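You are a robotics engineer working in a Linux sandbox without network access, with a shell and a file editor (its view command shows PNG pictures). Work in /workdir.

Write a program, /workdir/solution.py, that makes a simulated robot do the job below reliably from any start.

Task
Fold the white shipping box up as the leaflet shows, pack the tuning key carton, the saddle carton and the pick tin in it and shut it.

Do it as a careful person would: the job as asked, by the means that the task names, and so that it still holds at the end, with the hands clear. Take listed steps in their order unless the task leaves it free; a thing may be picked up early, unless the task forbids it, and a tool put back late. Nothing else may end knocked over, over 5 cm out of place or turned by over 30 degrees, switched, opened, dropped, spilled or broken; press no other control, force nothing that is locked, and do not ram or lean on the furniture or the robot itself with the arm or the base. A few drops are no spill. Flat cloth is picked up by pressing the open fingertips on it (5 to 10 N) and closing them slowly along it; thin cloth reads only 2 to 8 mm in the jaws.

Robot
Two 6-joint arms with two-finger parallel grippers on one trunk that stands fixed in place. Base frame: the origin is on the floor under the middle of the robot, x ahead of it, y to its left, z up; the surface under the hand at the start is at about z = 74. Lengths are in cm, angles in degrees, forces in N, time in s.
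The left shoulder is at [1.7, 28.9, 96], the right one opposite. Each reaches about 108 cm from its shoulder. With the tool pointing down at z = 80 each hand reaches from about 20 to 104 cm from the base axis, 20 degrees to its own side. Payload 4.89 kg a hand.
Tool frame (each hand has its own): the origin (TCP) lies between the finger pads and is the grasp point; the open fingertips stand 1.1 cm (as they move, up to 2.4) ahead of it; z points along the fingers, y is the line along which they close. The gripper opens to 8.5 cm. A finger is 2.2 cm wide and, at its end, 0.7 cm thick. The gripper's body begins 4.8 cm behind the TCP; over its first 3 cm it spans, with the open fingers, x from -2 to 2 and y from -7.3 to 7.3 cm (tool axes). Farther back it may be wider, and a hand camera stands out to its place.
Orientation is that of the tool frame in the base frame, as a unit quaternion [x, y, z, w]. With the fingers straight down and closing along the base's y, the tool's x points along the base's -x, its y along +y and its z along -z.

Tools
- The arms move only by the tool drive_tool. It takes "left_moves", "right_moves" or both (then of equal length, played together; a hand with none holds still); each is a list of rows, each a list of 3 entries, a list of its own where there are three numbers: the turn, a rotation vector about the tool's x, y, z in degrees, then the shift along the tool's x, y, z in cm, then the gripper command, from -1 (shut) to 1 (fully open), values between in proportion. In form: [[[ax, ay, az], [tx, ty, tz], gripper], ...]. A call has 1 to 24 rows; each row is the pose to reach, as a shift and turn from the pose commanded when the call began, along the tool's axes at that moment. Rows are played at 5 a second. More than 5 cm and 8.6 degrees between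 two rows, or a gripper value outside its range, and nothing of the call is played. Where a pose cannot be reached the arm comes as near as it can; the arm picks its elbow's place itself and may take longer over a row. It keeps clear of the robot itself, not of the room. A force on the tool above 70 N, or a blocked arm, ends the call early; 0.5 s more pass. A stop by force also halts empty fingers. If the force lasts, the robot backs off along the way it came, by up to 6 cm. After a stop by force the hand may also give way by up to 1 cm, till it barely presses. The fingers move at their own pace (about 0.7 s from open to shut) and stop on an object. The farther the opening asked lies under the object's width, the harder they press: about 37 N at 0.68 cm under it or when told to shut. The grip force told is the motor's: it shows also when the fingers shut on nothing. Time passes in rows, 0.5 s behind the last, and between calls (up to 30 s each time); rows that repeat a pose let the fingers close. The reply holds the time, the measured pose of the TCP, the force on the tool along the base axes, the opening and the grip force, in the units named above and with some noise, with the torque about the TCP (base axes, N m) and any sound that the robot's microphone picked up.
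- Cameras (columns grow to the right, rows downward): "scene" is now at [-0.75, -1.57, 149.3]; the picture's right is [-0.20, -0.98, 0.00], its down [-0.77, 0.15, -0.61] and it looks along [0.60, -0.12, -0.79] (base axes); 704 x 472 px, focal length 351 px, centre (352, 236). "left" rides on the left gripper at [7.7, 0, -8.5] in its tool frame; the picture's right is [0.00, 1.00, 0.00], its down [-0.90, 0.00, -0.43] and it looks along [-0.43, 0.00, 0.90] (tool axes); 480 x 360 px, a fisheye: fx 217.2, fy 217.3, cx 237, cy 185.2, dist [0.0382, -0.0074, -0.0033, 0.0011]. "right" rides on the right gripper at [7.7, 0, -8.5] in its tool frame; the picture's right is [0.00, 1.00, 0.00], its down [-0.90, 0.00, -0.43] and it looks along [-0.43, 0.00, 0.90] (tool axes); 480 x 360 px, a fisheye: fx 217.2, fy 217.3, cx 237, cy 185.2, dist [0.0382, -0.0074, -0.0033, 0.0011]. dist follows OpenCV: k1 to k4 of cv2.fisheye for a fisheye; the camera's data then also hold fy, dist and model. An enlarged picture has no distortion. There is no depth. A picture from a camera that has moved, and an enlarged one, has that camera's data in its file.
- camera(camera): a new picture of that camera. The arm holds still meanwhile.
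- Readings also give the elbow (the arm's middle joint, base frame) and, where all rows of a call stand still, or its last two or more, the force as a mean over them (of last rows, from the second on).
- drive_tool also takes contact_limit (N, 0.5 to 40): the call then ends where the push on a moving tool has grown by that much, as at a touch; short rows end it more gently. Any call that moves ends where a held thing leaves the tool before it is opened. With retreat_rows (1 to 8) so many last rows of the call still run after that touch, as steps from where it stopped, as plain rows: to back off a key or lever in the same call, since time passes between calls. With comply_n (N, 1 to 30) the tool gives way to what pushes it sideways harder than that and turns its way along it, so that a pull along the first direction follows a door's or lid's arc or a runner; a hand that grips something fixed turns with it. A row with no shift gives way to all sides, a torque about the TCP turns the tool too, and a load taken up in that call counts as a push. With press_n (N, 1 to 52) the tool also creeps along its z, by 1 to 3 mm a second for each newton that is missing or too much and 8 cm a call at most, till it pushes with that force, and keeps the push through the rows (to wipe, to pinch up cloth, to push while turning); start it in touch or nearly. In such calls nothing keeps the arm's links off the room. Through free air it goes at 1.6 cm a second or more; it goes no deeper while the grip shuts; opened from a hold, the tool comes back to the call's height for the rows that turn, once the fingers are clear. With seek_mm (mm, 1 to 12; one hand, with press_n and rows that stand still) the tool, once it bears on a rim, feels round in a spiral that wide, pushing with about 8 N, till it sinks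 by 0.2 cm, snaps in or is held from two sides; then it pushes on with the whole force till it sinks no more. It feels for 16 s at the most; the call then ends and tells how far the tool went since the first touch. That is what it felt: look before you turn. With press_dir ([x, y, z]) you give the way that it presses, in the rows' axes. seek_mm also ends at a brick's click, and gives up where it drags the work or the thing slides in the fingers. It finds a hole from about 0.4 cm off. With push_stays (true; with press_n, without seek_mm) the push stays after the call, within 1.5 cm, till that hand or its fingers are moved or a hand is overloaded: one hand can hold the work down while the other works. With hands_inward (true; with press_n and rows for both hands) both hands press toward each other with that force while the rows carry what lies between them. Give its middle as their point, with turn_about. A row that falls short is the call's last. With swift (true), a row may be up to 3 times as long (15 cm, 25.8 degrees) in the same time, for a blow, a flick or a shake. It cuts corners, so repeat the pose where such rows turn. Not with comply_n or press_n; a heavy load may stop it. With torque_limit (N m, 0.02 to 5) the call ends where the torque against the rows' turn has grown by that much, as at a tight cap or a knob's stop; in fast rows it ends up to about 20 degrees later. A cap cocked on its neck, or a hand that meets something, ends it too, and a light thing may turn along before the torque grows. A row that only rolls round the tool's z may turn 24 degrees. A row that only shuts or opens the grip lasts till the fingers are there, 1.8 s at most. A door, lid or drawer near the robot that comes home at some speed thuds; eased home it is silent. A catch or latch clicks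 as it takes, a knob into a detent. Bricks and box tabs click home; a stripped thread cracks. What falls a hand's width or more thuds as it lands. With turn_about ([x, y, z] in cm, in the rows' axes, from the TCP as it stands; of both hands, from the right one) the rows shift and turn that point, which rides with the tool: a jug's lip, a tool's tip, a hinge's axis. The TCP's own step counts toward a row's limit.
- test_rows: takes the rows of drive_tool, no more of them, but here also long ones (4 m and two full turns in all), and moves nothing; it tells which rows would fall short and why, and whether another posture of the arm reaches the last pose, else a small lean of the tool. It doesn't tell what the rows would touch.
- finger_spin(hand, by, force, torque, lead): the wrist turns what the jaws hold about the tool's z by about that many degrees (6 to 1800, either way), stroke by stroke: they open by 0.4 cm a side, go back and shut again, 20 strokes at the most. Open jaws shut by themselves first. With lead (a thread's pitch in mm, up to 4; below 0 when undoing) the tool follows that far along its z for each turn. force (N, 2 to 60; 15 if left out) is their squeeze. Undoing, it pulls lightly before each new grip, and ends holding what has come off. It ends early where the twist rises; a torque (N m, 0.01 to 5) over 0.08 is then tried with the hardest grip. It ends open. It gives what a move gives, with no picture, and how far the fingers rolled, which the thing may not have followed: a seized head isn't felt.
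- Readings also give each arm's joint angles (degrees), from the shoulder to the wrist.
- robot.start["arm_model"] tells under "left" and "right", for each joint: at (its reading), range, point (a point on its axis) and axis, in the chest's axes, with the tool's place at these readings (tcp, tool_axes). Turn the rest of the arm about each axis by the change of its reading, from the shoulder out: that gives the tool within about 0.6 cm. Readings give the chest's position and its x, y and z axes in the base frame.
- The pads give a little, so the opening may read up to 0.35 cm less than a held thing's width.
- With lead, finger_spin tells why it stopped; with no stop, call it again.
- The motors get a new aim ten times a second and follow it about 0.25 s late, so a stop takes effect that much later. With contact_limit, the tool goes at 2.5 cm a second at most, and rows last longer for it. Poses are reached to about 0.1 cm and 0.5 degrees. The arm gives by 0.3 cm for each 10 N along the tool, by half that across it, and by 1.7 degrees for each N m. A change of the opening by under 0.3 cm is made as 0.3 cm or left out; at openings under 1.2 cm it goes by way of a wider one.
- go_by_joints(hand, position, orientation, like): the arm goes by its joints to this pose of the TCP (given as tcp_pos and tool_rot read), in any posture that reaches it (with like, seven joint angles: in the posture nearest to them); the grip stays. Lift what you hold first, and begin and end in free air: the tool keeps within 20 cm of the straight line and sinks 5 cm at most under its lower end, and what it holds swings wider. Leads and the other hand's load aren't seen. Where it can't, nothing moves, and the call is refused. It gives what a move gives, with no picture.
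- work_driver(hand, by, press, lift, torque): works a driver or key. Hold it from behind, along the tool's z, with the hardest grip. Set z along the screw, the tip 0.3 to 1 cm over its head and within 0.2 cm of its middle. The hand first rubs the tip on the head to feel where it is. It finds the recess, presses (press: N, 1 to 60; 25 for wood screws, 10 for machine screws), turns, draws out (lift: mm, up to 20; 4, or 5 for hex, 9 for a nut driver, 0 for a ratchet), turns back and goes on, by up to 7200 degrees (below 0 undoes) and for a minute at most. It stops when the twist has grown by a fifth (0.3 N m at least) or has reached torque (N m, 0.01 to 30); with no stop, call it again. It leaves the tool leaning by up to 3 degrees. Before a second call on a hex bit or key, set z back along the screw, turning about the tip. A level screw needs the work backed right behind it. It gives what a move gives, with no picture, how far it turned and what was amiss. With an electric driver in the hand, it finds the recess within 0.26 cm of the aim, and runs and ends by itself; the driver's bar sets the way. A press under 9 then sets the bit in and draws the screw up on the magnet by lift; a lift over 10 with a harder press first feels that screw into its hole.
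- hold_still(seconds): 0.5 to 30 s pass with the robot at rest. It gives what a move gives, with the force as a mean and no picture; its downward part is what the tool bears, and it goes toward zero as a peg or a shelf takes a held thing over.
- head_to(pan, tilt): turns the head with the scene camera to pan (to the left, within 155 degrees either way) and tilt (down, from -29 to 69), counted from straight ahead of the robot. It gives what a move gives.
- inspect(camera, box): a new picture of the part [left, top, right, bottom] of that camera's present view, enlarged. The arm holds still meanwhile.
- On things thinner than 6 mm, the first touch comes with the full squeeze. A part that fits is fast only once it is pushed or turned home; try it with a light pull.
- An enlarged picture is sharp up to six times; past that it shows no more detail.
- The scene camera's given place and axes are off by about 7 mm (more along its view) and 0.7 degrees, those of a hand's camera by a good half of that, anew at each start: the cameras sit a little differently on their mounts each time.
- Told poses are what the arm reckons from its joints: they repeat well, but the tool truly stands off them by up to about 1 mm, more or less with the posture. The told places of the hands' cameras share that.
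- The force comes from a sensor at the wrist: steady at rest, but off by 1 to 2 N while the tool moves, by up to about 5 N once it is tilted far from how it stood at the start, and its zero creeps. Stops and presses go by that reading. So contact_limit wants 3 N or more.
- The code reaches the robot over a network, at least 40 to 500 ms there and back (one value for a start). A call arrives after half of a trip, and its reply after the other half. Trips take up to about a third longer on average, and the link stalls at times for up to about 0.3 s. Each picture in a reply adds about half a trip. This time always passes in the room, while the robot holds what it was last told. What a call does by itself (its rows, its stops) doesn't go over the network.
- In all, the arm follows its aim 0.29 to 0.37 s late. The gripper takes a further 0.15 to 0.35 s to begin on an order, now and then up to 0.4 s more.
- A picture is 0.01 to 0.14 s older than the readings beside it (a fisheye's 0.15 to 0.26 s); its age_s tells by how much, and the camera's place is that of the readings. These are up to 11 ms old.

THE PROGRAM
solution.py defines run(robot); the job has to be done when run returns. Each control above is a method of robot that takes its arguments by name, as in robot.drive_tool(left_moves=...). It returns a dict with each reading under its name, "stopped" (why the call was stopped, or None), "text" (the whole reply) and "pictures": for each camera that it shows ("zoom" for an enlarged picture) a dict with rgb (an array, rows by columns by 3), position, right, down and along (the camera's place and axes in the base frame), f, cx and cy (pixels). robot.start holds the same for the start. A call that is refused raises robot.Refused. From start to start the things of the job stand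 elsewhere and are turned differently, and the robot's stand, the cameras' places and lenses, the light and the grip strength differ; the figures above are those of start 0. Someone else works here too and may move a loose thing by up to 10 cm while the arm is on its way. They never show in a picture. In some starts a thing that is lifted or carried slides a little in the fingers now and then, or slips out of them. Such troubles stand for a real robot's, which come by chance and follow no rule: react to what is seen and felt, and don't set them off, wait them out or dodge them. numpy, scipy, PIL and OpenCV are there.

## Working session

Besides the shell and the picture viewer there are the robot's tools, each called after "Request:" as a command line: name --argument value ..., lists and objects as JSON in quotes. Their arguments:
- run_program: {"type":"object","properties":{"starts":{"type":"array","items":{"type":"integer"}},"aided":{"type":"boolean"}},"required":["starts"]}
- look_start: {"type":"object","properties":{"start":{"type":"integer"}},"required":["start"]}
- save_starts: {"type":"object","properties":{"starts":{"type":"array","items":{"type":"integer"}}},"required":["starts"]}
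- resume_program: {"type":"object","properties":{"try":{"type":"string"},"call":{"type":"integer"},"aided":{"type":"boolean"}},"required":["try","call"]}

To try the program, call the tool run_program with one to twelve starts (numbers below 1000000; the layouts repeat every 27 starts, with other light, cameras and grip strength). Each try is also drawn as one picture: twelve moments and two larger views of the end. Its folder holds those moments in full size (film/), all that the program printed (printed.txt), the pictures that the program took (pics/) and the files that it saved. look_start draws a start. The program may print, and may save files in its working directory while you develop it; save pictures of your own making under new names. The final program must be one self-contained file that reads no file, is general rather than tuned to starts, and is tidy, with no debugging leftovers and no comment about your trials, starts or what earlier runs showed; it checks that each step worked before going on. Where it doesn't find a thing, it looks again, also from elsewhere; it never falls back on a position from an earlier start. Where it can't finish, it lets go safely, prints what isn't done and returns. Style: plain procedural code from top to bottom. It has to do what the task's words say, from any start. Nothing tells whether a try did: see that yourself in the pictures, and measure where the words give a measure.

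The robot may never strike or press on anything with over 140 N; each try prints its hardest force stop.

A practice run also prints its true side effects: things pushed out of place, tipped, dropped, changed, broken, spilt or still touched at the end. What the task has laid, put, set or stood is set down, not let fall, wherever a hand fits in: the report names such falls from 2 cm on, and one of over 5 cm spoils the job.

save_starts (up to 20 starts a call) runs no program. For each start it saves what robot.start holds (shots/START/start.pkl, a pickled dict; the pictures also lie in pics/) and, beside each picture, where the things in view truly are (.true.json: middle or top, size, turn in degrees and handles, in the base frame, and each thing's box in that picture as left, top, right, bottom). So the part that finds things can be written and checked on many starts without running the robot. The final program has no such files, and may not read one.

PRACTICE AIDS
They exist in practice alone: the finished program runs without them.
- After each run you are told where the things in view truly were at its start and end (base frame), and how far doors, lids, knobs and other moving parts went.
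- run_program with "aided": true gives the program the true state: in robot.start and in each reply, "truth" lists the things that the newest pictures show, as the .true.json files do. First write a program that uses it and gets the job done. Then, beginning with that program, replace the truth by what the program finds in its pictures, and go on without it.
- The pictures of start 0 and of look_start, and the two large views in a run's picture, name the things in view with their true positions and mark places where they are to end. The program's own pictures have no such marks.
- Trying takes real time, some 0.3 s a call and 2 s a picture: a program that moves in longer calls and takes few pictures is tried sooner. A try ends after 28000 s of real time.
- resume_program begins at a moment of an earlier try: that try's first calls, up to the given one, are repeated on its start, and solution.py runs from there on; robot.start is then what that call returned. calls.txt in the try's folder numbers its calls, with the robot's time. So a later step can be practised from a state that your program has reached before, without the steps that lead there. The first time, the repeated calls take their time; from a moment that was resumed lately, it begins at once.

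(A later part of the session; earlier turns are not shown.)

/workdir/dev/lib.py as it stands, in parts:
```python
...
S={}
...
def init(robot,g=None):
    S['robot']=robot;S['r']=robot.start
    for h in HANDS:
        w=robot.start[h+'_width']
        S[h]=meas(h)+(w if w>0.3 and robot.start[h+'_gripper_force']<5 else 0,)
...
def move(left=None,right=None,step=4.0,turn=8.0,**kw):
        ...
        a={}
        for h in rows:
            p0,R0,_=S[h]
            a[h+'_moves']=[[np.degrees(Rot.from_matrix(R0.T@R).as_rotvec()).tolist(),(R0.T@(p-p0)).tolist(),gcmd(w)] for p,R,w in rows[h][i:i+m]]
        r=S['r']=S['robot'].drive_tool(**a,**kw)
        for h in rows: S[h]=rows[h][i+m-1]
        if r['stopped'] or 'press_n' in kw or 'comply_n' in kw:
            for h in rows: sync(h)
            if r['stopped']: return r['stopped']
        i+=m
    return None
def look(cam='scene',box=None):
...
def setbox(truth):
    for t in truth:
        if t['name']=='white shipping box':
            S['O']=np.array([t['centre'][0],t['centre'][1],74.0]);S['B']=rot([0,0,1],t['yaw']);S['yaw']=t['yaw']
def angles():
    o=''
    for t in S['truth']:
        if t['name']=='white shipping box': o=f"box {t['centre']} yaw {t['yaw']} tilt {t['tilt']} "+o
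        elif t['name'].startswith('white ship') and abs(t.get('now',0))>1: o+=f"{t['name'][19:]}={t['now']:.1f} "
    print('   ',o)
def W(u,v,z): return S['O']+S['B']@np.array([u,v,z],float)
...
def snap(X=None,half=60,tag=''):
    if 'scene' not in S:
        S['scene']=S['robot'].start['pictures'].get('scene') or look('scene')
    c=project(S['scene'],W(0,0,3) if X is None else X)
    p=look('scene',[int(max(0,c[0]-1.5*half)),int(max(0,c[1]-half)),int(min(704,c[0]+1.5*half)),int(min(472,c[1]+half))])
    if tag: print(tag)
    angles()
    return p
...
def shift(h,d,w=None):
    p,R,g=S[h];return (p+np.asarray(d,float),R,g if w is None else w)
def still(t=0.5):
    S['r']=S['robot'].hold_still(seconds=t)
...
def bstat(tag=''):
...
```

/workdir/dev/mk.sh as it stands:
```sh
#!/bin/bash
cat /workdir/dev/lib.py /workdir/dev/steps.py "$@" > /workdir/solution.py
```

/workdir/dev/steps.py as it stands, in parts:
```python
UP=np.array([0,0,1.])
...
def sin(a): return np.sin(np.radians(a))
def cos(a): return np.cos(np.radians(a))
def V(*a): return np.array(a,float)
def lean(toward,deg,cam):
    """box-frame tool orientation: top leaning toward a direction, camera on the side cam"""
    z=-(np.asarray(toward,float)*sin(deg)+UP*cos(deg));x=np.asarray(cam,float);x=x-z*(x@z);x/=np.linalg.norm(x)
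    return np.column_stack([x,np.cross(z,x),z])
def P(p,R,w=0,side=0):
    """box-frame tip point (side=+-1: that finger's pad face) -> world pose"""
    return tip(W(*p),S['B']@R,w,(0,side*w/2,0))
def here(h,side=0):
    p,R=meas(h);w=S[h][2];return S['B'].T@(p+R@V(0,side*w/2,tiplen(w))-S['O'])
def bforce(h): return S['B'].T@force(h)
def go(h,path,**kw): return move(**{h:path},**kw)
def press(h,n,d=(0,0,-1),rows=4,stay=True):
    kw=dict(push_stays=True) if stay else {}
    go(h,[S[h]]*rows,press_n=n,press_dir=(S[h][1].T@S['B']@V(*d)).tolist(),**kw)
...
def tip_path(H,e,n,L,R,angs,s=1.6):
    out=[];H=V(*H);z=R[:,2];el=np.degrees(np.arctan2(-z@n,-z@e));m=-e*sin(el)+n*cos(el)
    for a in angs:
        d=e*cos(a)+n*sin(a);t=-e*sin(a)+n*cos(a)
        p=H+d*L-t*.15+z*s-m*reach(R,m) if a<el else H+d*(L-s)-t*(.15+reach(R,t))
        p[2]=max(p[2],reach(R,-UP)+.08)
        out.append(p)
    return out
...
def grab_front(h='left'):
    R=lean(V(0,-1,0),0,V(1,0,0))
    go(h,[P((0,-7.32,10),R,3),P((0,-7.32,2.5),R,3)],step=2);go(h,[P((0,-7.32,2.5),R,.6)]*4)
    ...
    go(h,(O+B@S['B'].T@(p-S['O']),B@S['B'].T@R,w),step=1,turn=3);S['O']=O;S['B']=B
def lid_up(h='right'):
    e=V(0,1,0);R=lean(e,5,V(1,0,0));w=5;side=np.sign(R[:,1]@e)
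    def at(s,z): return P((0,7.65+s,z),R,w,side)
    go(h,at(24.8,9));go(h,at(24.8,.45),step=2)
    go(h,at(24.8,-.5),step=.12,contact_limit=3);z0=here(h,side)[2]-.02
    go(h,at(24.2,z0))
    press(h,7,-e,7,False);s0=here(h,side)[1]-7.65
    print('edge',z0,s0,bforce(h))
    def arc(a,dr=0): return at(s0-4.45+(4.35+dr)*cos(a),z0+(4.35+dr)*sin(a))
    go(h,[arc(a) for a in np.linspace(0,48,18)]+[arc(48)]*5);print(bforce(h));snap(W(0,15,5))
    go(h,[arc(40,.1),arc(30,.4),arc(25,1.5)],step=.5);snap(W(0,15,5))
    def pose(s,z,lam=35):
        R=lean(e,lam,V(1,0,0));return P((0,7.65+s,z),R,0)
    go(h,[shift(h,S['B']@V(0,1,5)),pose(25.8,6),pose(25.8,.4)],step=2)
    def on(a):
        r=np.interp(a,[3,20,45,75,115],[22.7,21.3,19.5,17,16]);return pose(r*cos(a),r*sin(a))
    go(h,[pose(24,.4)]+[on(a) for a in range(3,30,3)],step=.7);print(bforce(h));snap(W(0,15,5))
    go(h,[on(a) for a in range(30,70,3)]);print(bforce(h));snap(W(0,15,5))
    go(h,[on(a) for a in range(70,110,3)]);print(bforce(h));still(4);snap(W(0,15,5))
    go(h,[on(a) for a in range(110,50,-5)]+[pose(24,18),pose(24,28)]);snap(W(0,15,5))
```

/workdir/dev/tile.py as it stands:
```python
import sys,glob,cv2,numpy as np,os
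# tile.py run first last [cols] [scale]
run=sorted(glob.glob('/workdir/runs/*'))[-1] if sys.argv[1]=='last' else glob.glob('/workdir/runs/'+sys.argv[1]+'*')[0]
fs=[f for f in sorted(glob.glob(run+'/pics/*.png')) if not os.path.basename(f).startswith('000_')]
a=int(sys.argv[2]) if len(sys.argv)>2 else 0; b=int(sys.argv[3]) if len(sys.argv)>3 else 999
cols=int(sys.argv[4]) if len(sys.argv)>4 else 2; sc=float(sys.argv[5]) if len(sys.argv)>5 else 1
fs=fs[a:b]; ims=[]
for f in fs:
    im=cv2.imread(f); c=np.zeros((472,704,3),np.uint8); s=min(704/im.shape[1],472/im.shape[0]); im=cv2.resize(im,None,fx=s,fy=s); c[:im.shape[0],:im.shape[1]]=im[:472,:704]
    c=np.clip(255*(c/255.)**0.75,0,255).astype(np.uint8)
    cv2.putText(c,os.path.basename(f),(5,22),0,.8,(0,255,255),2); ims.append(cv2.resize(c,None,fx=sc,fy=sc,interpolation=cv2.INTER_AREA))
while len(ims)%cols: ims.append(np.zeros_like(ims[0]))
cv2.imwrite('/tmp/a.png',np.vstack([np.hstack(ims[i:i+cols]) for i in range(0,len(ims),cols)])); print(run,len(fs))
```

View /tmp/a.png

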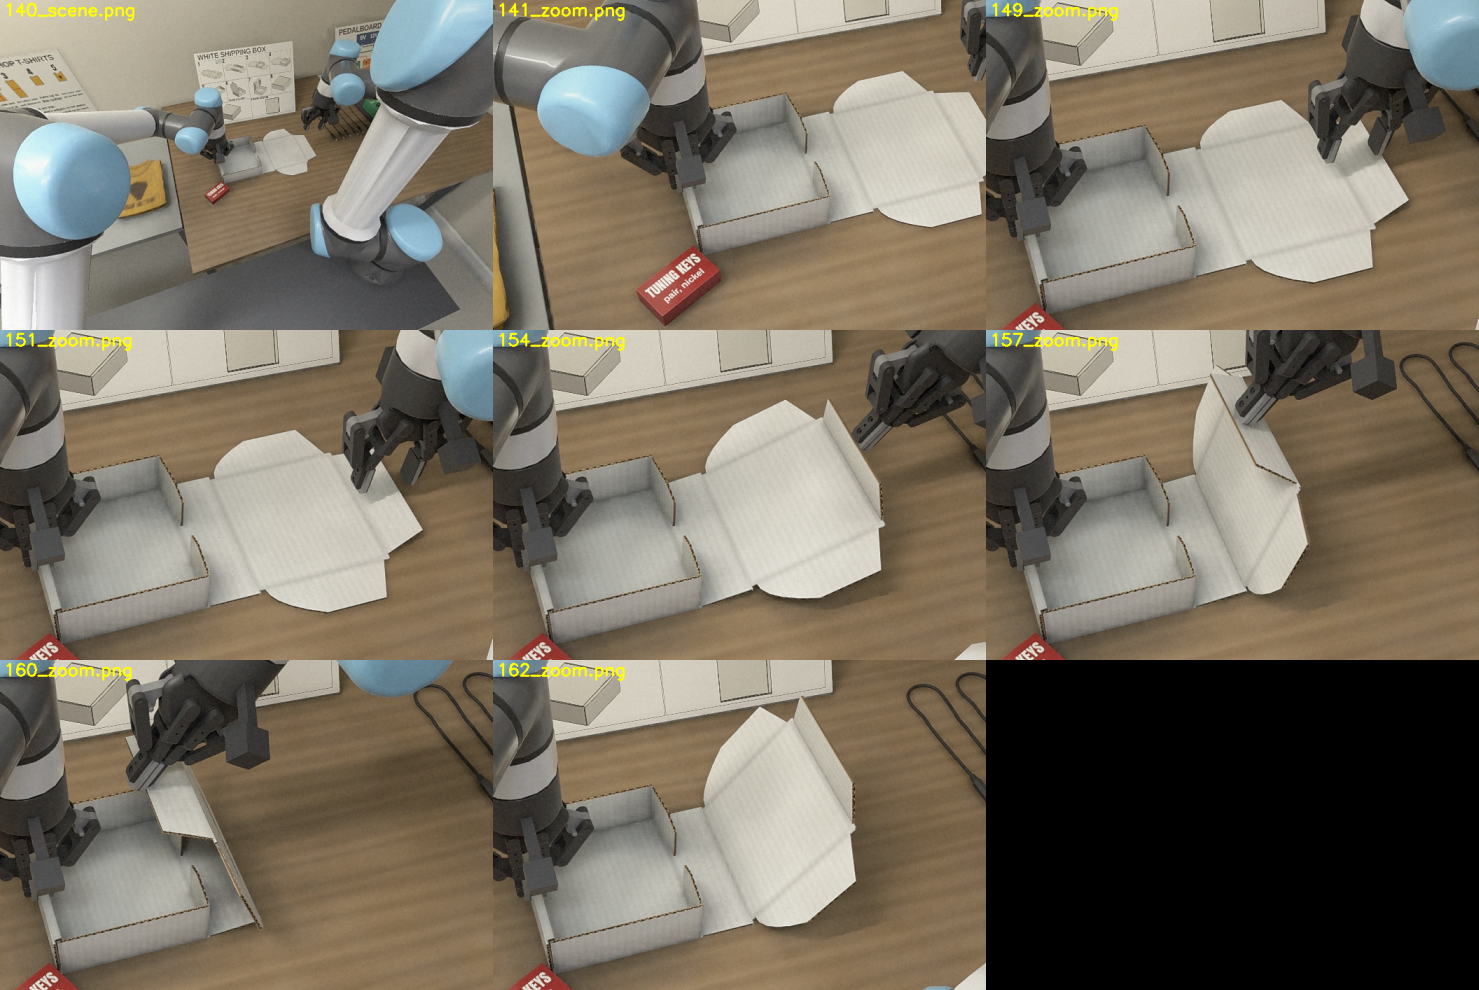

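```bash
cd /workdir && python3 - <<'E'
s=open('dev/steps.py').read()
a=s.index('def lid_up')
s=s[:a]+'''def ang(name,default=0):
    for t in S['truth']:
        if t['name']=='white shipping box '+name: S['a_'+name]=t['now']
    return S.get('a_'+name,default)
def dirv(a): return V(0,cos(a),sin(a))
def lid_hinge(b): return V(0,7.65,.15)+5.3*dirv(b)
def flap_hinge(b,l): return lid_hinge(b)+14.3*dirv(b+l)
def on_flap(b,l,g,w,out=0):
    return P(flap_hinge(b,l)+(1.4+out)*dirv(g),lean(V(0,1,0),90-g,V(1,0,0)),w)
def lid_up(h='right'):
    e=V(0,1,0);R=lean(e,5,V(1,0,0));w=5;side=np.sign(R[:,1]@e)
    def at(s,z): return P((0,7.65+s,z),R,w,side)
    go(h,at(24.8,9));go(h,at(24.8,.45),step=2)
    go(h,at(24.8,-.5),step=.12,contact_limit=3);z0=here(h,side)[2]-.02
    go(h,at(24.2,z0))
    press(h,8,-e,7,False);s0=here(h,side)[1]-7.65
    print('edge',z0,s0,bforce(h))
    def arc(a,dr=0):
        r=4.35-min(a,20)*.015+dr;return at(s0-4.45+r*cos(a),z0+r*sin(a))
    go(h,[arc(a) for a in np.linspace(0,40,18)]+[arc(40)]*5);print(bforce(h));snap(W(0,15,5))
    go(h,[arc(32,.3),arc(25,.7),arc(20,1.8)],step=.5);snap(W(0,15,5))
    R=lean(e,35,V(1,0,0));H=V(0,27.25,.15)
    pts=tip_path(H,e,UP,4.45,R,np.linspace(12,100,16),1.3)
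    go(h,[shift(h,S['B']@V(0,1,5)),P(pts[0]+V(0,2.5,6),R),P(pts[0]+V(0,2.5,0),R)],step=2)
    go(h,[P(p,R) for p in pts]+[P(pts[-1],R)]*4,step=.7);print(bforce(h));snap(W(0,15,5))
    go(h,[P(p,R) for p in pts[:4:-1]]+[P(pts[4]+V(0,1,4),R),on_flap(0,0,55,4,5)],step=2);snap(W(0,15,5))
    go(h,[on_flap(0,0,55,4)]+[on_flap(0,0,55,0)]*5,step=1.5);bstat('pinch')
    go(h,[on_flap(b,min(b,12),np.interp(b,[0,90],[55,97]),0) for b in np.linspace(0,90,20)]);bstat('up');still(5);snap(W(0,15,8))
    go(h,[on_flap(b,5,b+2,0) for b in np.linspace(90,50,10)]+[on_flap(50,5,52,0)]*8);bstat('back');snap(W(0,15,8))
    go(h,[on_flap(50,5,52,6)]*3+[on_flap(50,5,52,6,6)],step=2);snap(W(0,15,8))
def fold_wing(sg,upto=130,h='right'):
    b=ang('back wall',45);l=ang('lid',5);d=dirv(b+l);n=dirv(b+l+90);H=lid_hinge(b)+V(sg*7.7,0,0)+10.3*d
    def at(a,w,out=0):
        k=V(sg*cos(a),0,0)+n*sin(a);R=np.column_stack([sg*k,np.cross(-d,sg*k),-d])
        return P(H+3*k+d*out,R,w)
    go(h,[at(0,6,11)]);go(h,[at(0,6)],step=2);go(h,[at(0,0)]*5);bstat('pinch')
    go(h,[at(a,0) for a in np.linspace(0,upto,20)]);bstat('over');still(4);snap(W(0,15,8))
    back=.58*upto
    go(h,[at(a,0) for a in np.linspace(upto,back,8)]);go(h,[at(back,2)]*3+[at(back,2,11)],step=2);snap(W(0,15,8))
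'''
open('dev/steps.py','w').write(s)
E
cat > dev/e.py <<'E'
DRY=False
def run(robot):
    init(robot);setbox(robot.start['truth']);S['left']=S['left'][:2]+(.6,)
    if DRY: grab_front()
    lid_up();fold_wing(1);fold_wing(-1);bstat()
E
dev/mk.sh dev/e.py; python3 dev/dry.py 55 -17 178
```

```text
(55.0, -17.0, 178.0) t=92 calls=28
   arms 0.2 L w2 R knu @lid_up:266
```

```bash
cd /workdir && sed -i 's/min(b,12),np.interp(b,\[0,90\],\[55,97\])/min(b,10),np.interp(b,[0,90],[55,82])/; s/on_flap(b,5,b+2,0) for b in np.linspace(90,50,10)/on_flap(b,5,np.interp(b,[50,90],[52,82]),0) for b in np.linspace(90,50,10)/' dev/steps.py && dev/mk.sh dev/e.py; python3 dev/dry.py 55 -17 178
```

```text
(55.0, -17.0, 178.0) t=92 calls=28
```

Request:
resume_program --try "024_start11" --call 108 --aided true

```text
start 11: the program ran to its end; ended at 367 s after 41 calls; force stops 10, the hardest at 133 N; side effects: po box front is still touched; po box inner is still touched; po box flap is still touched; picture: runs/025_start11/film.png
truly, at the start (base frame, cm): white shipping box middle [53.9, -26.1, 74.1], turned 172.0 degrees; tuning key carton middle [43.4, -5.8, 75.2], turned -64.0 degrees; white shipping box inside top [53.8, -26.2, 74.3], turned 172.0 degrees; saddle carton middle [78.2, -5.7, 75.0], turned -2.0 degrees; pick tin middle [68.8, 0.3, 74.9], turned 97.0 degrees; folded yellow t-shirt middle [55.2, 20.5, 77.1], turned -89.0 degrees; folded yellow t-shirt middle [55.5, 21.0, 75.0], turned -91.0 degrees; white shipping box left lid wing middle [60.8, -47.6, 74.1], turned to 0.0 degrees (shut 90.0, open 0.0); white shipping box lid middle [51.2, -46.0, 74.1], turned to 0.0 degrees (shut 90.0, open 0.0); white shipping box lid flap middle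 [50.0, -55.3, 74.1], turned to 0.0 degrees (shut 90.0, open 0.0); white shipping box back wall middle [52.5, -36.3, 74.1], turned to -0.0 degrees (shut 90.0, open 0.0); white shipping box left back ear middle [63.2, -37.6, 74.1], turned to 0.0 degrees (shut 90.0, open 0.0); black power plug middle [54.5, -60.8, 74.6], turned -90.0 degrees; white shipping box right lid wing middle [41.5, -45.1, 74.1], turned to 0.0 degrees (shut 90.0, open 0.0); white shipping box inner wall middle [56.0, -9.9, 74.1], turned to -0.0 degrees (shut 90.0, open 0.0); black power plug middle [54.5, -64.4, 74.6], turned -90.0 degrees
truly, at the end (base frame, cm): white shipping box middle [54.9, -17.0, 74.2], turned 178.0 degrees; tuning key carton middle [43.2, -5.3, 75.2], turned -60.0 degrees; white shipping box inside top [54.9, -17.2, 74.3], turned 178.0 degrees; pick tin middle [68.8, 0.3, 74.9], turned 97.0 degrees; white shipping box wall top middle [55.1, -9.7, 79.5], turned to 80.8 degrees (shut 90.0, open 0.0); white shipping box inner wall middle [55.1, -10.0, 76.9], turned to 99.7 degrees (shut 90.0, open 0.0); white shipping box front wall middle [55.1, -9.3, 76.8], turned to 89.7 degrees (shut 90.0, open 0.0); white shipping box right front ear middle [49.9, -9.5, 76.8], turned to 89.6 degrees (shut 90.0, open 0.0); white shipping box lid flap middle [53.9, -44.8, 78.4], turned to 61.2 degrees (shut 90.0, open 0.0); white shipping box left side middle [63.0, -17.3, 76.8], turned to 90.0 degrees (shut 90.0, open 0.0); white shipping box right side middle [46.7, -16.7, 76.8], turned to 90.0 degrees (shut 90.0, open 0.0); white shipping box left lid wing middle [63.9, -37.7, 75.4], turned to 0.0 degrees (shut 90.0, open 0.0); white shipping box lid middle [54.2, -37.0, 75.3],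 turned to 7.8 degrees (shut 90.0, open 0.0); black power plug middle [55.1, -60.9, 74.6], turned -88.0 degrees; white shipping box right back ear middle [49.4, -24.3, 76.8], turned to 87.1 degrees (shut 90.0, open 0.0); white shipping box left back ear middle [59.8, -24.8, 76.8], turned to 83.2 degrees (shut 90.0, open 0.0)
truly, parts that move: white shipping box left lid wing turns from 90 (shut) to 0 (open) degrees: 0 at the start, 0 to 0 on the way, 0 at the end; white shipping box lid turns from 90 (shut) to 0 (open) degrees: 0 at the start, 0 to 14 on the way, 7.8 at the end; white shipping box lid flap turns from 90 (shut) to 0 (open) degrees: 0 at the start, 0 to 78.3 on the way, 61.2 at the end; white shipping box back wall turns from 90 (shut) to 0 (open) degrees: -0 at the start, -0.1 to 0.1 on the way, 0.1 at the end; white shipping box left back ear turns from 90 (shut) to 0 (open) degrees: 0 at the start, 0 to 83.4 on the way, 83.2 at the end; white shipping box right lid wing turns from 90 (shut) to 0 (open) degrees: 0 at the start, 0 to 0.1 on the way, 0 at the end; white shipping box inner wall turns from 90 (shut) to 0 (open) degrees: -0 at the start, -0 to 99.7 on the way, 99.7 at the end; white shipping box right back ear turns from 90 (shut) to 0 (open) degrees: 87.2 at the start, 87.1 to 87.2 on the way, 87.1 at the end
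=90.0 lid=8.5 right back ear=87.1 left back ear=83.3 
back | l tip[-0.19 -7.43  2.49] F[-0.2 -0.  -0.3] w1.0 | r tip[-0.03 20.17 17.03] F[1.2 0.1 0.8] w0.0  
    box [54.8, -17.0, 74.2] yaw 178.0 tilt 0 wall top=80.7 inner wall=99.7 front wall=89.7 right front ear=89.6 left side=90.0 right side=90.0 right back ear=87.1 left back ear=83.3 lid flap=51.1 lid=3.9 
    box [54.8, -17.0, 74.2] yaw 178.0 tilt 0 wall top=80.7 inner wall=99.7 front wall=89.7 right front ear=89.6 left side=90.0 right side=90.0 right back ear=87.1 left back ear=83.3 lid flap=51.1 lid=3.9 
pinch | l tip[-0.18 -7.45  2.5 ] F[-0.2  0.4  0.3] w1.0 | r tip[ 9.05 30.91  4.55] F[ 1.4  1.7 -0.4] w2.8  stopped in row 2 (right hand): the force on the tool passed its limit at 70 N (the reading stops so far: 3, the hardest at 122 N
over | l tip[-0.19 -7.46  2.49] F[0.4 0.  0.2] w1.0 | r tip[ 9.06 30.11  3.91] F[1.6 1.7 0.3] w0.0  stopped in row 3 (right hand): the force on the tool passed its limit at 133 N (the readin stops so far: 4, the hardest at 133 N
    box [54.8, -17.0, 74.2] yaw 178.0 tilt 0 wall top=80.7 inner wall=99.7 front wall=89.7 right front ear=89.6 lid flap=51.0 left side=90.0 right side=90.0 right back ear=87.1 lid=4.0 left back ear=83.3 
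    box [54.9, -17.0, 74.2] yaw 178.0 tilt 0 wall top=80.7 inner wall=99.7 front wall=89.7 right front ear=89.6 left side=90.0 right side=90.0 lid flap=50.5 right back ear=87.1 left back ear=83.2 
pinch | l tip[-0.2  -7.48  2.51] F[ 0.6 -0.4 -0.2] w1.0 | r tip[-2.65 32.22  4.34] F[0.9 0.6 2.2] w4.4  stopped in row 3 (right hand): the force on the tool passed its limit at 78 N (the reading stops so far: 7, the hardest at 133 N
over | l tip[-0.19 -7.47  2.52] F[ 0.2 -0.1  0. ] w1.0 | r tip[-3.68 31.18  4.26] F[1.4 2.4 0.1] w0.8  stopped in row 3 (right hand): the force on the tool passed its limit at 71 N (the reading stops so far: 8, the hardest at 133 N
    box [54.9, -17.0, 74.2] yaw 178.0 tilt 0 wall top=80.8 inner wall=99.7 front wall=89.7 right front ear=89.6 lid flap=50.5 left side=90.0 right side=90.0 lid=4.6 
    box [54.9, -17.0, 74.2] yaw 178.0 tilt 0 wall top=80.8 inner wall=99.7 front wall=89.7 right front ear=89.6 lid flap=61.3 left side=90.0 right side=90.0 lid=7.8 right back ear=87.1 left back ear=83.2 
 | l tip[-0.2  -7.47  2.51] F[ 0.2 -0.5  0.2] w1.0 | r tip[-5.37 28.41  4.47] F[1.7 2.8 0.4] w0.8  stopped in row 5 (right hand): the force on the tool passed its limit at 70 N (the reading stops so far: 10, the hardest at 133 N
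```

```bash
cd /workdir && head -12 runs/025_start11/printed.txt | sed 's/wall top=[0-9.]* //;s/inner wall=[0-9.]* //;s/front wall=[0-9.]* //;s/[a-z]* front ear=[0-9.]* //g;s/[a-z]* side=[0-9.]* //g;s/[a-z]* back ear=[0-9.]* //g' | cut -c1-300; python3 dev/tile.py last 1 7 3 0.7
```

```text
edge -0.006754768635123016 23.70234608776206 [ 0.06  6.91 -0.2 ]
[0.67 9.33 2.7 ]
    box [54.9, -16.7, 74.2] yaw 178.0 tilt 0 lid flap=38.6 
    box [54.8, -17.1, 74.2] yaw 178.0 tilt 0 lid flap=18.1 
[ 1.3  11.55  2.5 ]
    box [54.9, -16.7, 74.2] yaw 178.0 tilt 0 lid flap=55.7 lid=14.0 
    box [54.8, -17.1, 74.2] yaw 178.0 tilt 0 lid flap=28.6 
pinch | l tip[-0.36 -8.66  2.72] F[  0.1 -36.3   8.4] w1.0 ERR 1.2 2d | r tip[-0.33 29.59  2.23] F[ 3.5 42.4 21.5] w0.1 ERR 1.8 2d  
up | l tip[-0.18 -7.45  2.49] F[ 0.1 -2.7  0.2] w1.0 | r tip[ 0.01 26.29  8.92] F[0.8 2.6 0.7] w0.0  stopped in row 5 (right hand): the held thing left the tool; the commanded pose is now the
    box [54.8, -17.0, 74.2] yaw 178.0 tilt 0 lid flap=77.3 lid=8.5 
back | l tip[-0.19 -7.43  2.49] F[-0.2 -0.  -0.3] w1.0 | r tip[-0.03 20.17 17.03] F[1.2 0.1 0.8] w0.0  
    box [54.8, -17.0, 74.2] yaw 178.0 tilt 0 lid flap=51.1 lid=3.9 
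/workdir/runs/025_start11 6
```

View /tmp/a.png

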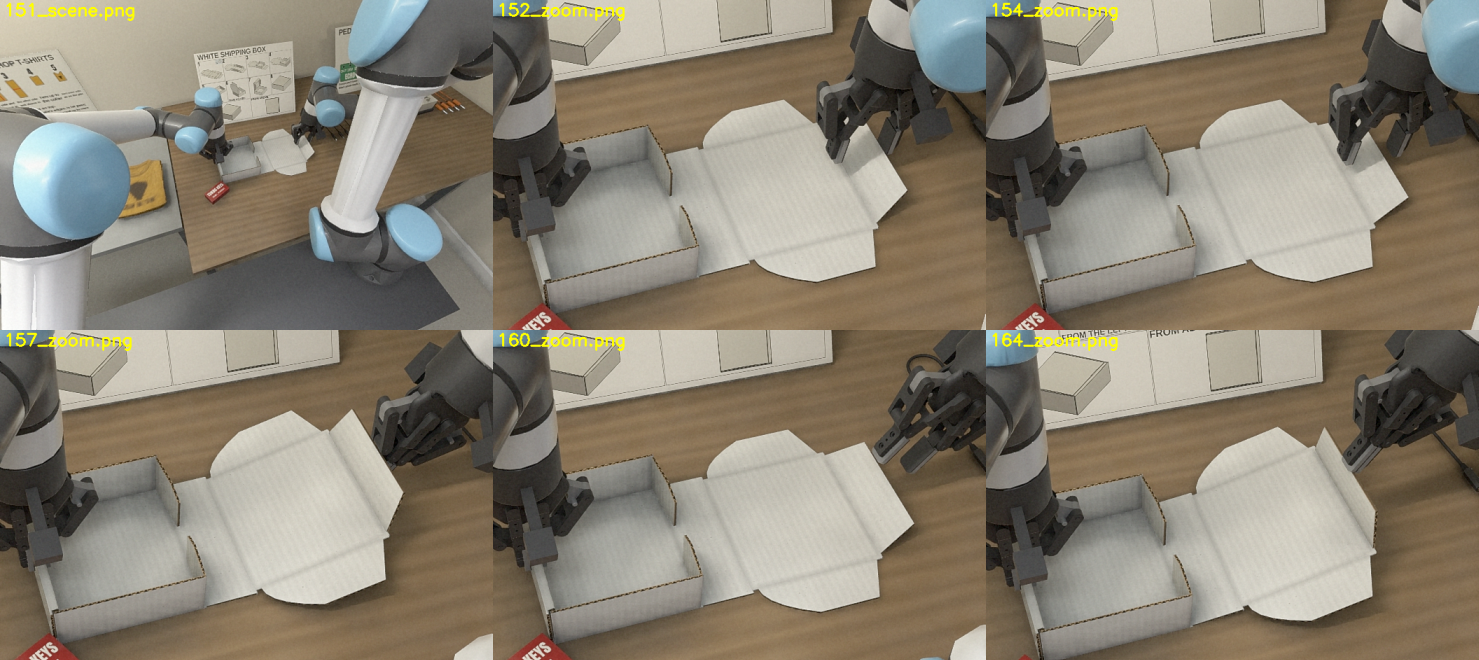

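```bash
cd /workdir && python3 - <<'E'
s=open('dev/steps.py').read()
a=s.index("    R=lean(e,35,V(1,0,0));H=V(0,27.25,.15)");b=s.index("    go(h,[on_flap(b,min(b,10)")
s=s[:a]+'''    def low(a): return at(19.6+4.45*cos(a)+.15*sin(a),z0+.12+4.45*(sin(a)-sin(15)))
    go(h,[at(25,z0+.12),at(24.2,z0+.12)]+[low(a) for a in np.linspace(15,88,18)],step=.5);print(bforce(h));snap(W(0,15,5))
    go(h,[at(19.9,1.6)]+[on_flap(0,0,90,0)]*5,step=.5);bstat('pinch')
    p=S[h];go(h,[shift(h,S['B']@V(0,.3,0))]*3);bstat('tug');go(h,p)
'''+s[b:]
s=s.replace("np.interp(b,[0,90],[55,82])","np.interp(b,[0,90],[90,82])")
s=s.replace("    b=ang('back wall',45);l=ang('lid',5);","    b=ang('back wall',45);l=ang('lid',5);assert b>20\n    ")
open('dev/steps.py','w').write(s)
s=open('dev/lib.py').read()
s=s.replace("            if r['stopped']: return r['stopped']","            if r['stopped']:\n                if 'passed its limit' in r['stopped'] and 'contact_limit' not in kw: raise RuntimeError(r['stopped'])\n                return r['stopped']")
s=s.replace("elif t['name'].startswith('white ship') and abs(t.get('now',0))>1:","elif t['name'].startswith('white ship') and abs(t.get('now',0))>1 and S.get('only','') in t['name'].replace('back wall','back lid'):")
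open('dev/lib.py','w').write(s)
E
sed -i "s/    if DRY: grab_front()/    S['only']='lid'\n    if DRY: grab_front()/" dev/e.py; sed -i 's/print(o,(r\[.stopped.\] or ..)\[:90\],\*extra)/print(o,(r["stopped"] or "")[:70],*[x[:60] for x in extra])/' dev/lib.py; dev/mk.sh dev/e.py; python3 dev/dry.py 55 -17 178
```

```text
(55.0, -17.0, 178.0) t=89 calls=28
```

Request:
resume_program --try "024_start11" --call 108 --aided true

```text
start 11: the program ran to its end; ended at 374 s after 40 calls; force stops 0; side effects: po box front is still touched; po box inner is still touched; picture: runs/026_start11/film.png
truly, at the start (base frame, cm): white shipping box middle [53.9, -26.1, 74.1], turned 172.0 degrees; tuning key carton middle [43.4, -5.8, 75.2], turned -64.0 degrees; white shipping box inside top [53.8, -26.2, 74.3], turned 172.0 degrees; saddle carton middle [78.2, -5.7, 75.0], turned -2.0 degrees; pick tin middle [68.8, 0.3, 74.9], turned 97.0 degrees; folded yellow t-shirt middle [55.2, 20.5, 77.1], turned -89.0 degrees; folded yellow t-shirt middle [55.5, 21.0, 75.0], turned -91.0 degrees; white shipping box left lid wing middle [60.8, -47.6, 74.1], turned to 0.0 degrees (shut 90.0, open 0.0); white shipping box lid middle [51.2, -46.0, 74.1], turned to 0.0 degrees (shut 90.0, open 0.0); white shipping box lid flap middle [50.0, -55.3, 74.1], turned to 0.0 degrees (shut 90.0, open 0.0); white shipping box back wall middle [52.5, -36.3, 74.1], turned to -0.0 degrees (shut 90.0, open 0.0); white shipping box left back ear middle [63.2, -37.6, 74.1], turned to 0.0 degrees (shut 90.0, open 0.0); black power plug middle [54.5, -60.8, 74.6], turned -90.0 degrees; white shipping box right lid wing middle [41.5, -45.1, 74.1], turned to 0.0 degrees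 (shut 90.0, open 0.0); white shipping box inner wall middle [56.0, -9.9, 74.1], turned to -0.0 degrees (shut 90.0, open 0.0); black power plug middle [54.5, -64.4, 74.6], turned -90.0 degrees
truly, at the end (base frame, cm): white shipping box middle [54.8, -17.1, 74.2], turned 178.0 degrees; tuning key carton middle [43.4, -5.7, 75.2], turned -64.0 degrees; white shipping box inside top [54.8, -17.2, 74.3], turned 178.0 degrees; saddle carton middle [78.2, -5.7, 75.0], turned -2.0 degrees; pick tin middle [68.8, 0.3, 74.9], turned 97.0 degrees; white shipping box wall top middle [55.1, -9.7, 79.5], turned to 80.8 degrees (shut 90.0, open 0.0); white shipping box inner wall middle [55.1, -10.0, 76.9], turned to 99.6 degrees (shut 90.0, open 0.0); white shipping box front wall middle [55.1, -9.4, 76.8], turned to 89.6 degrees (shut 90.0, open 0.0); white shipping box right front ear middle [49.9, -9.5, 76.8], turned to 89.6 degrees (shut 90.0, open 0.0); white shipping box left side middle [63.0, -17.4, 76.8], turned to 89.3 degrees (shut 90.0, open 0.0); white shipping box right side middle [46.7, -16.8, 76.8], turned to 90.0 degrees (shut 90.0, open 0.0); white shipping box lid flap middle [53.9, -41.5, 87.9], turned to -12.0 degrees (shut 90.0, open 0.0); white shipping box left back ear middle [59.8, -24.8, 76.8], turned to 85.5 degrees (shut 90.0, open 0.0); white shipping box right back ear middle [49.3, -24.3, 76.8], turned to 87.3 degrees (shut 90.0, open 0.0); white shipping box left lid wing middle [62.4, -33.5, 83.9], turned to 75.0 degrees (shut 90.0, open 0.0); white shipping box back wall middle [54.5, -26.8, 75.9], turned to 40.0 degrees (shut 90.0, open 0.0)
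truly, parts that move: white shipping box left lid wing turns from 90 (shut) to 0 (open) degrees: 0 at the start, 0 to 128.8 on the way, 75 at the end; white shipping box lid turns from 90 (shut) to 0 (open) degrees: 0 at the start, 0 to 13 on the way, 0.6 at the end; white shipping box lid flap turns from 90 (shut) to 0 (open) degrees: 0 at the start, -56.3 to 90.1 on the way, -12 at the end; white shipping box back wall turns from 90 (shut) to 0 (open) degrees: -0 at the start, -0 to 40 on the way, 40 at the end; white shipping box left back ear turns from 90 (shut) to 0 (open) degrees: 0 at the start, 0 to 86.3 on the way, 85.5 at the end; white shipping box right lid wing turns from 90 (shut) to 0 (open) degrees: 0 at the start, 0 to 128.3 on the way, 74.6 at the end; white shipping box inner wall turns from 90 (shut) to 0 (open) degrees: -0 at the start, -0 to 99.6 on the way, 99.6 at the end; white shipping box wall top turns from 90 (shut) to 0 (open) degrees: 80.9 at the start, 80.8 to 80.9 on the way, 80.8 at the end
edge -0.0022943742089194114 23.739926760781998 [ 0.48  6.32 -0.2 ]
[-0.11  8.8   2.1 ]
    box [54.9, -16.6, 74.2] yaw 178.0 tilt 0 lid flap=37.7 
    box [54.8, -17.1, 74.2] yaw 178.0 tilt 0 lid flap=17.7 
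[0.09 3.21 0.3 ]
    box [54.8, -17.0, 74.2] yaw 178.0 tilt 0 lid flap=85.8 
pinch | l tip[-0.2  -7.49  2.49] F[-0.2 -3.8  0.2] w1.0 | r tip[ 0.01 27.1   1.59] F[0.4 1.3 2.6] w0.3  
tug | l tip[-0.17 -7.35  2.5 ] F[ 0.1  1.9 -0.2] w1.0 | r tip[ 0.02 27.26  1.6 ] F[-1.  -1.8  3.1] w0.3  
up | l tip[-0.21 -7.41  2.52] F[ 1.1 -0.8  0.5] w1.0 | r tip[ 0.07  5.19 20.96] F[-1.   1.2  1.5] w0.3  
    box [54.8, -17.1, 74.2] yaw 178.0 tilt 0 lid flap=-18.9 lid=12.7 
back | l tip[-0.21 -7.44  2.52] F[ 0.4 -1.8  0.1] w1.0 | r tip[ 0.06 20.06 17.1 ] F[1.7 2.7 3.6] w0.3  
    box [54.8, -17.0, 74.2] yaw 178.0 tilt 0 lid flap=-3.2 lid=5.1 
    box [54.8, -17.1, 74.2] yaw 178.0 tilt 0 lid=3.0 
pinch | l tip[-0.2  -7.4   2.52] F[0.1 0.1 0.3] w1.0 | r tip[10.75 18.13 11.52] F[1.1 0.4 0. ] w0.3  
over | l tip[-0.22 -7.43  2.57] F[-1.3 -0.8  1.2] w1.0 | r tip[ 5.83 16.46 13.13] F[2.5 1.8 1.5] w0.3  
    box [54.8, -17.0, 74.2] yaw 178.0 tilt 0 right lid wing=128.3 lid flap=-48.9 lid=2.6 
    box [54.8, -17.1, 74.2] yaw 178.0 tilt 0 lid flap=-6.7 right lid wing=74.7 
pinch | l tip[-0.21 -7.4   2.52] F[ 0.5 -0.1 -0.3] w1.0 | r tip[-10.63  18.1   11.52] F[1.4 0.1 0.1] w0.3  
over | l tip[-0.17 -7.4   2.57] F[ 2.1 -1.1  0.9] w1.0 | r tip[-5.73 16.43 13.14] F[-1.2  2.3  0.9] w0.3  
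    box [54.8, -17.0, 74.2] yaw 178.0 tilt 0 left lid wing=128.8 lid flap=-56.3 right lid wing=74.6 
    box [54.8, -17.1, 74.2] yaw 178.0 tilt 0 lid flap=-12.0 left lid wing=75.0 
 | l tip[-0.19 -7.4   2.5 ] F[-0.6 -0.  -0.5] w1.0 | r tip[-8.41 23.31 21.73] F[ 1.2  0.5 -0.1] w2.0
```

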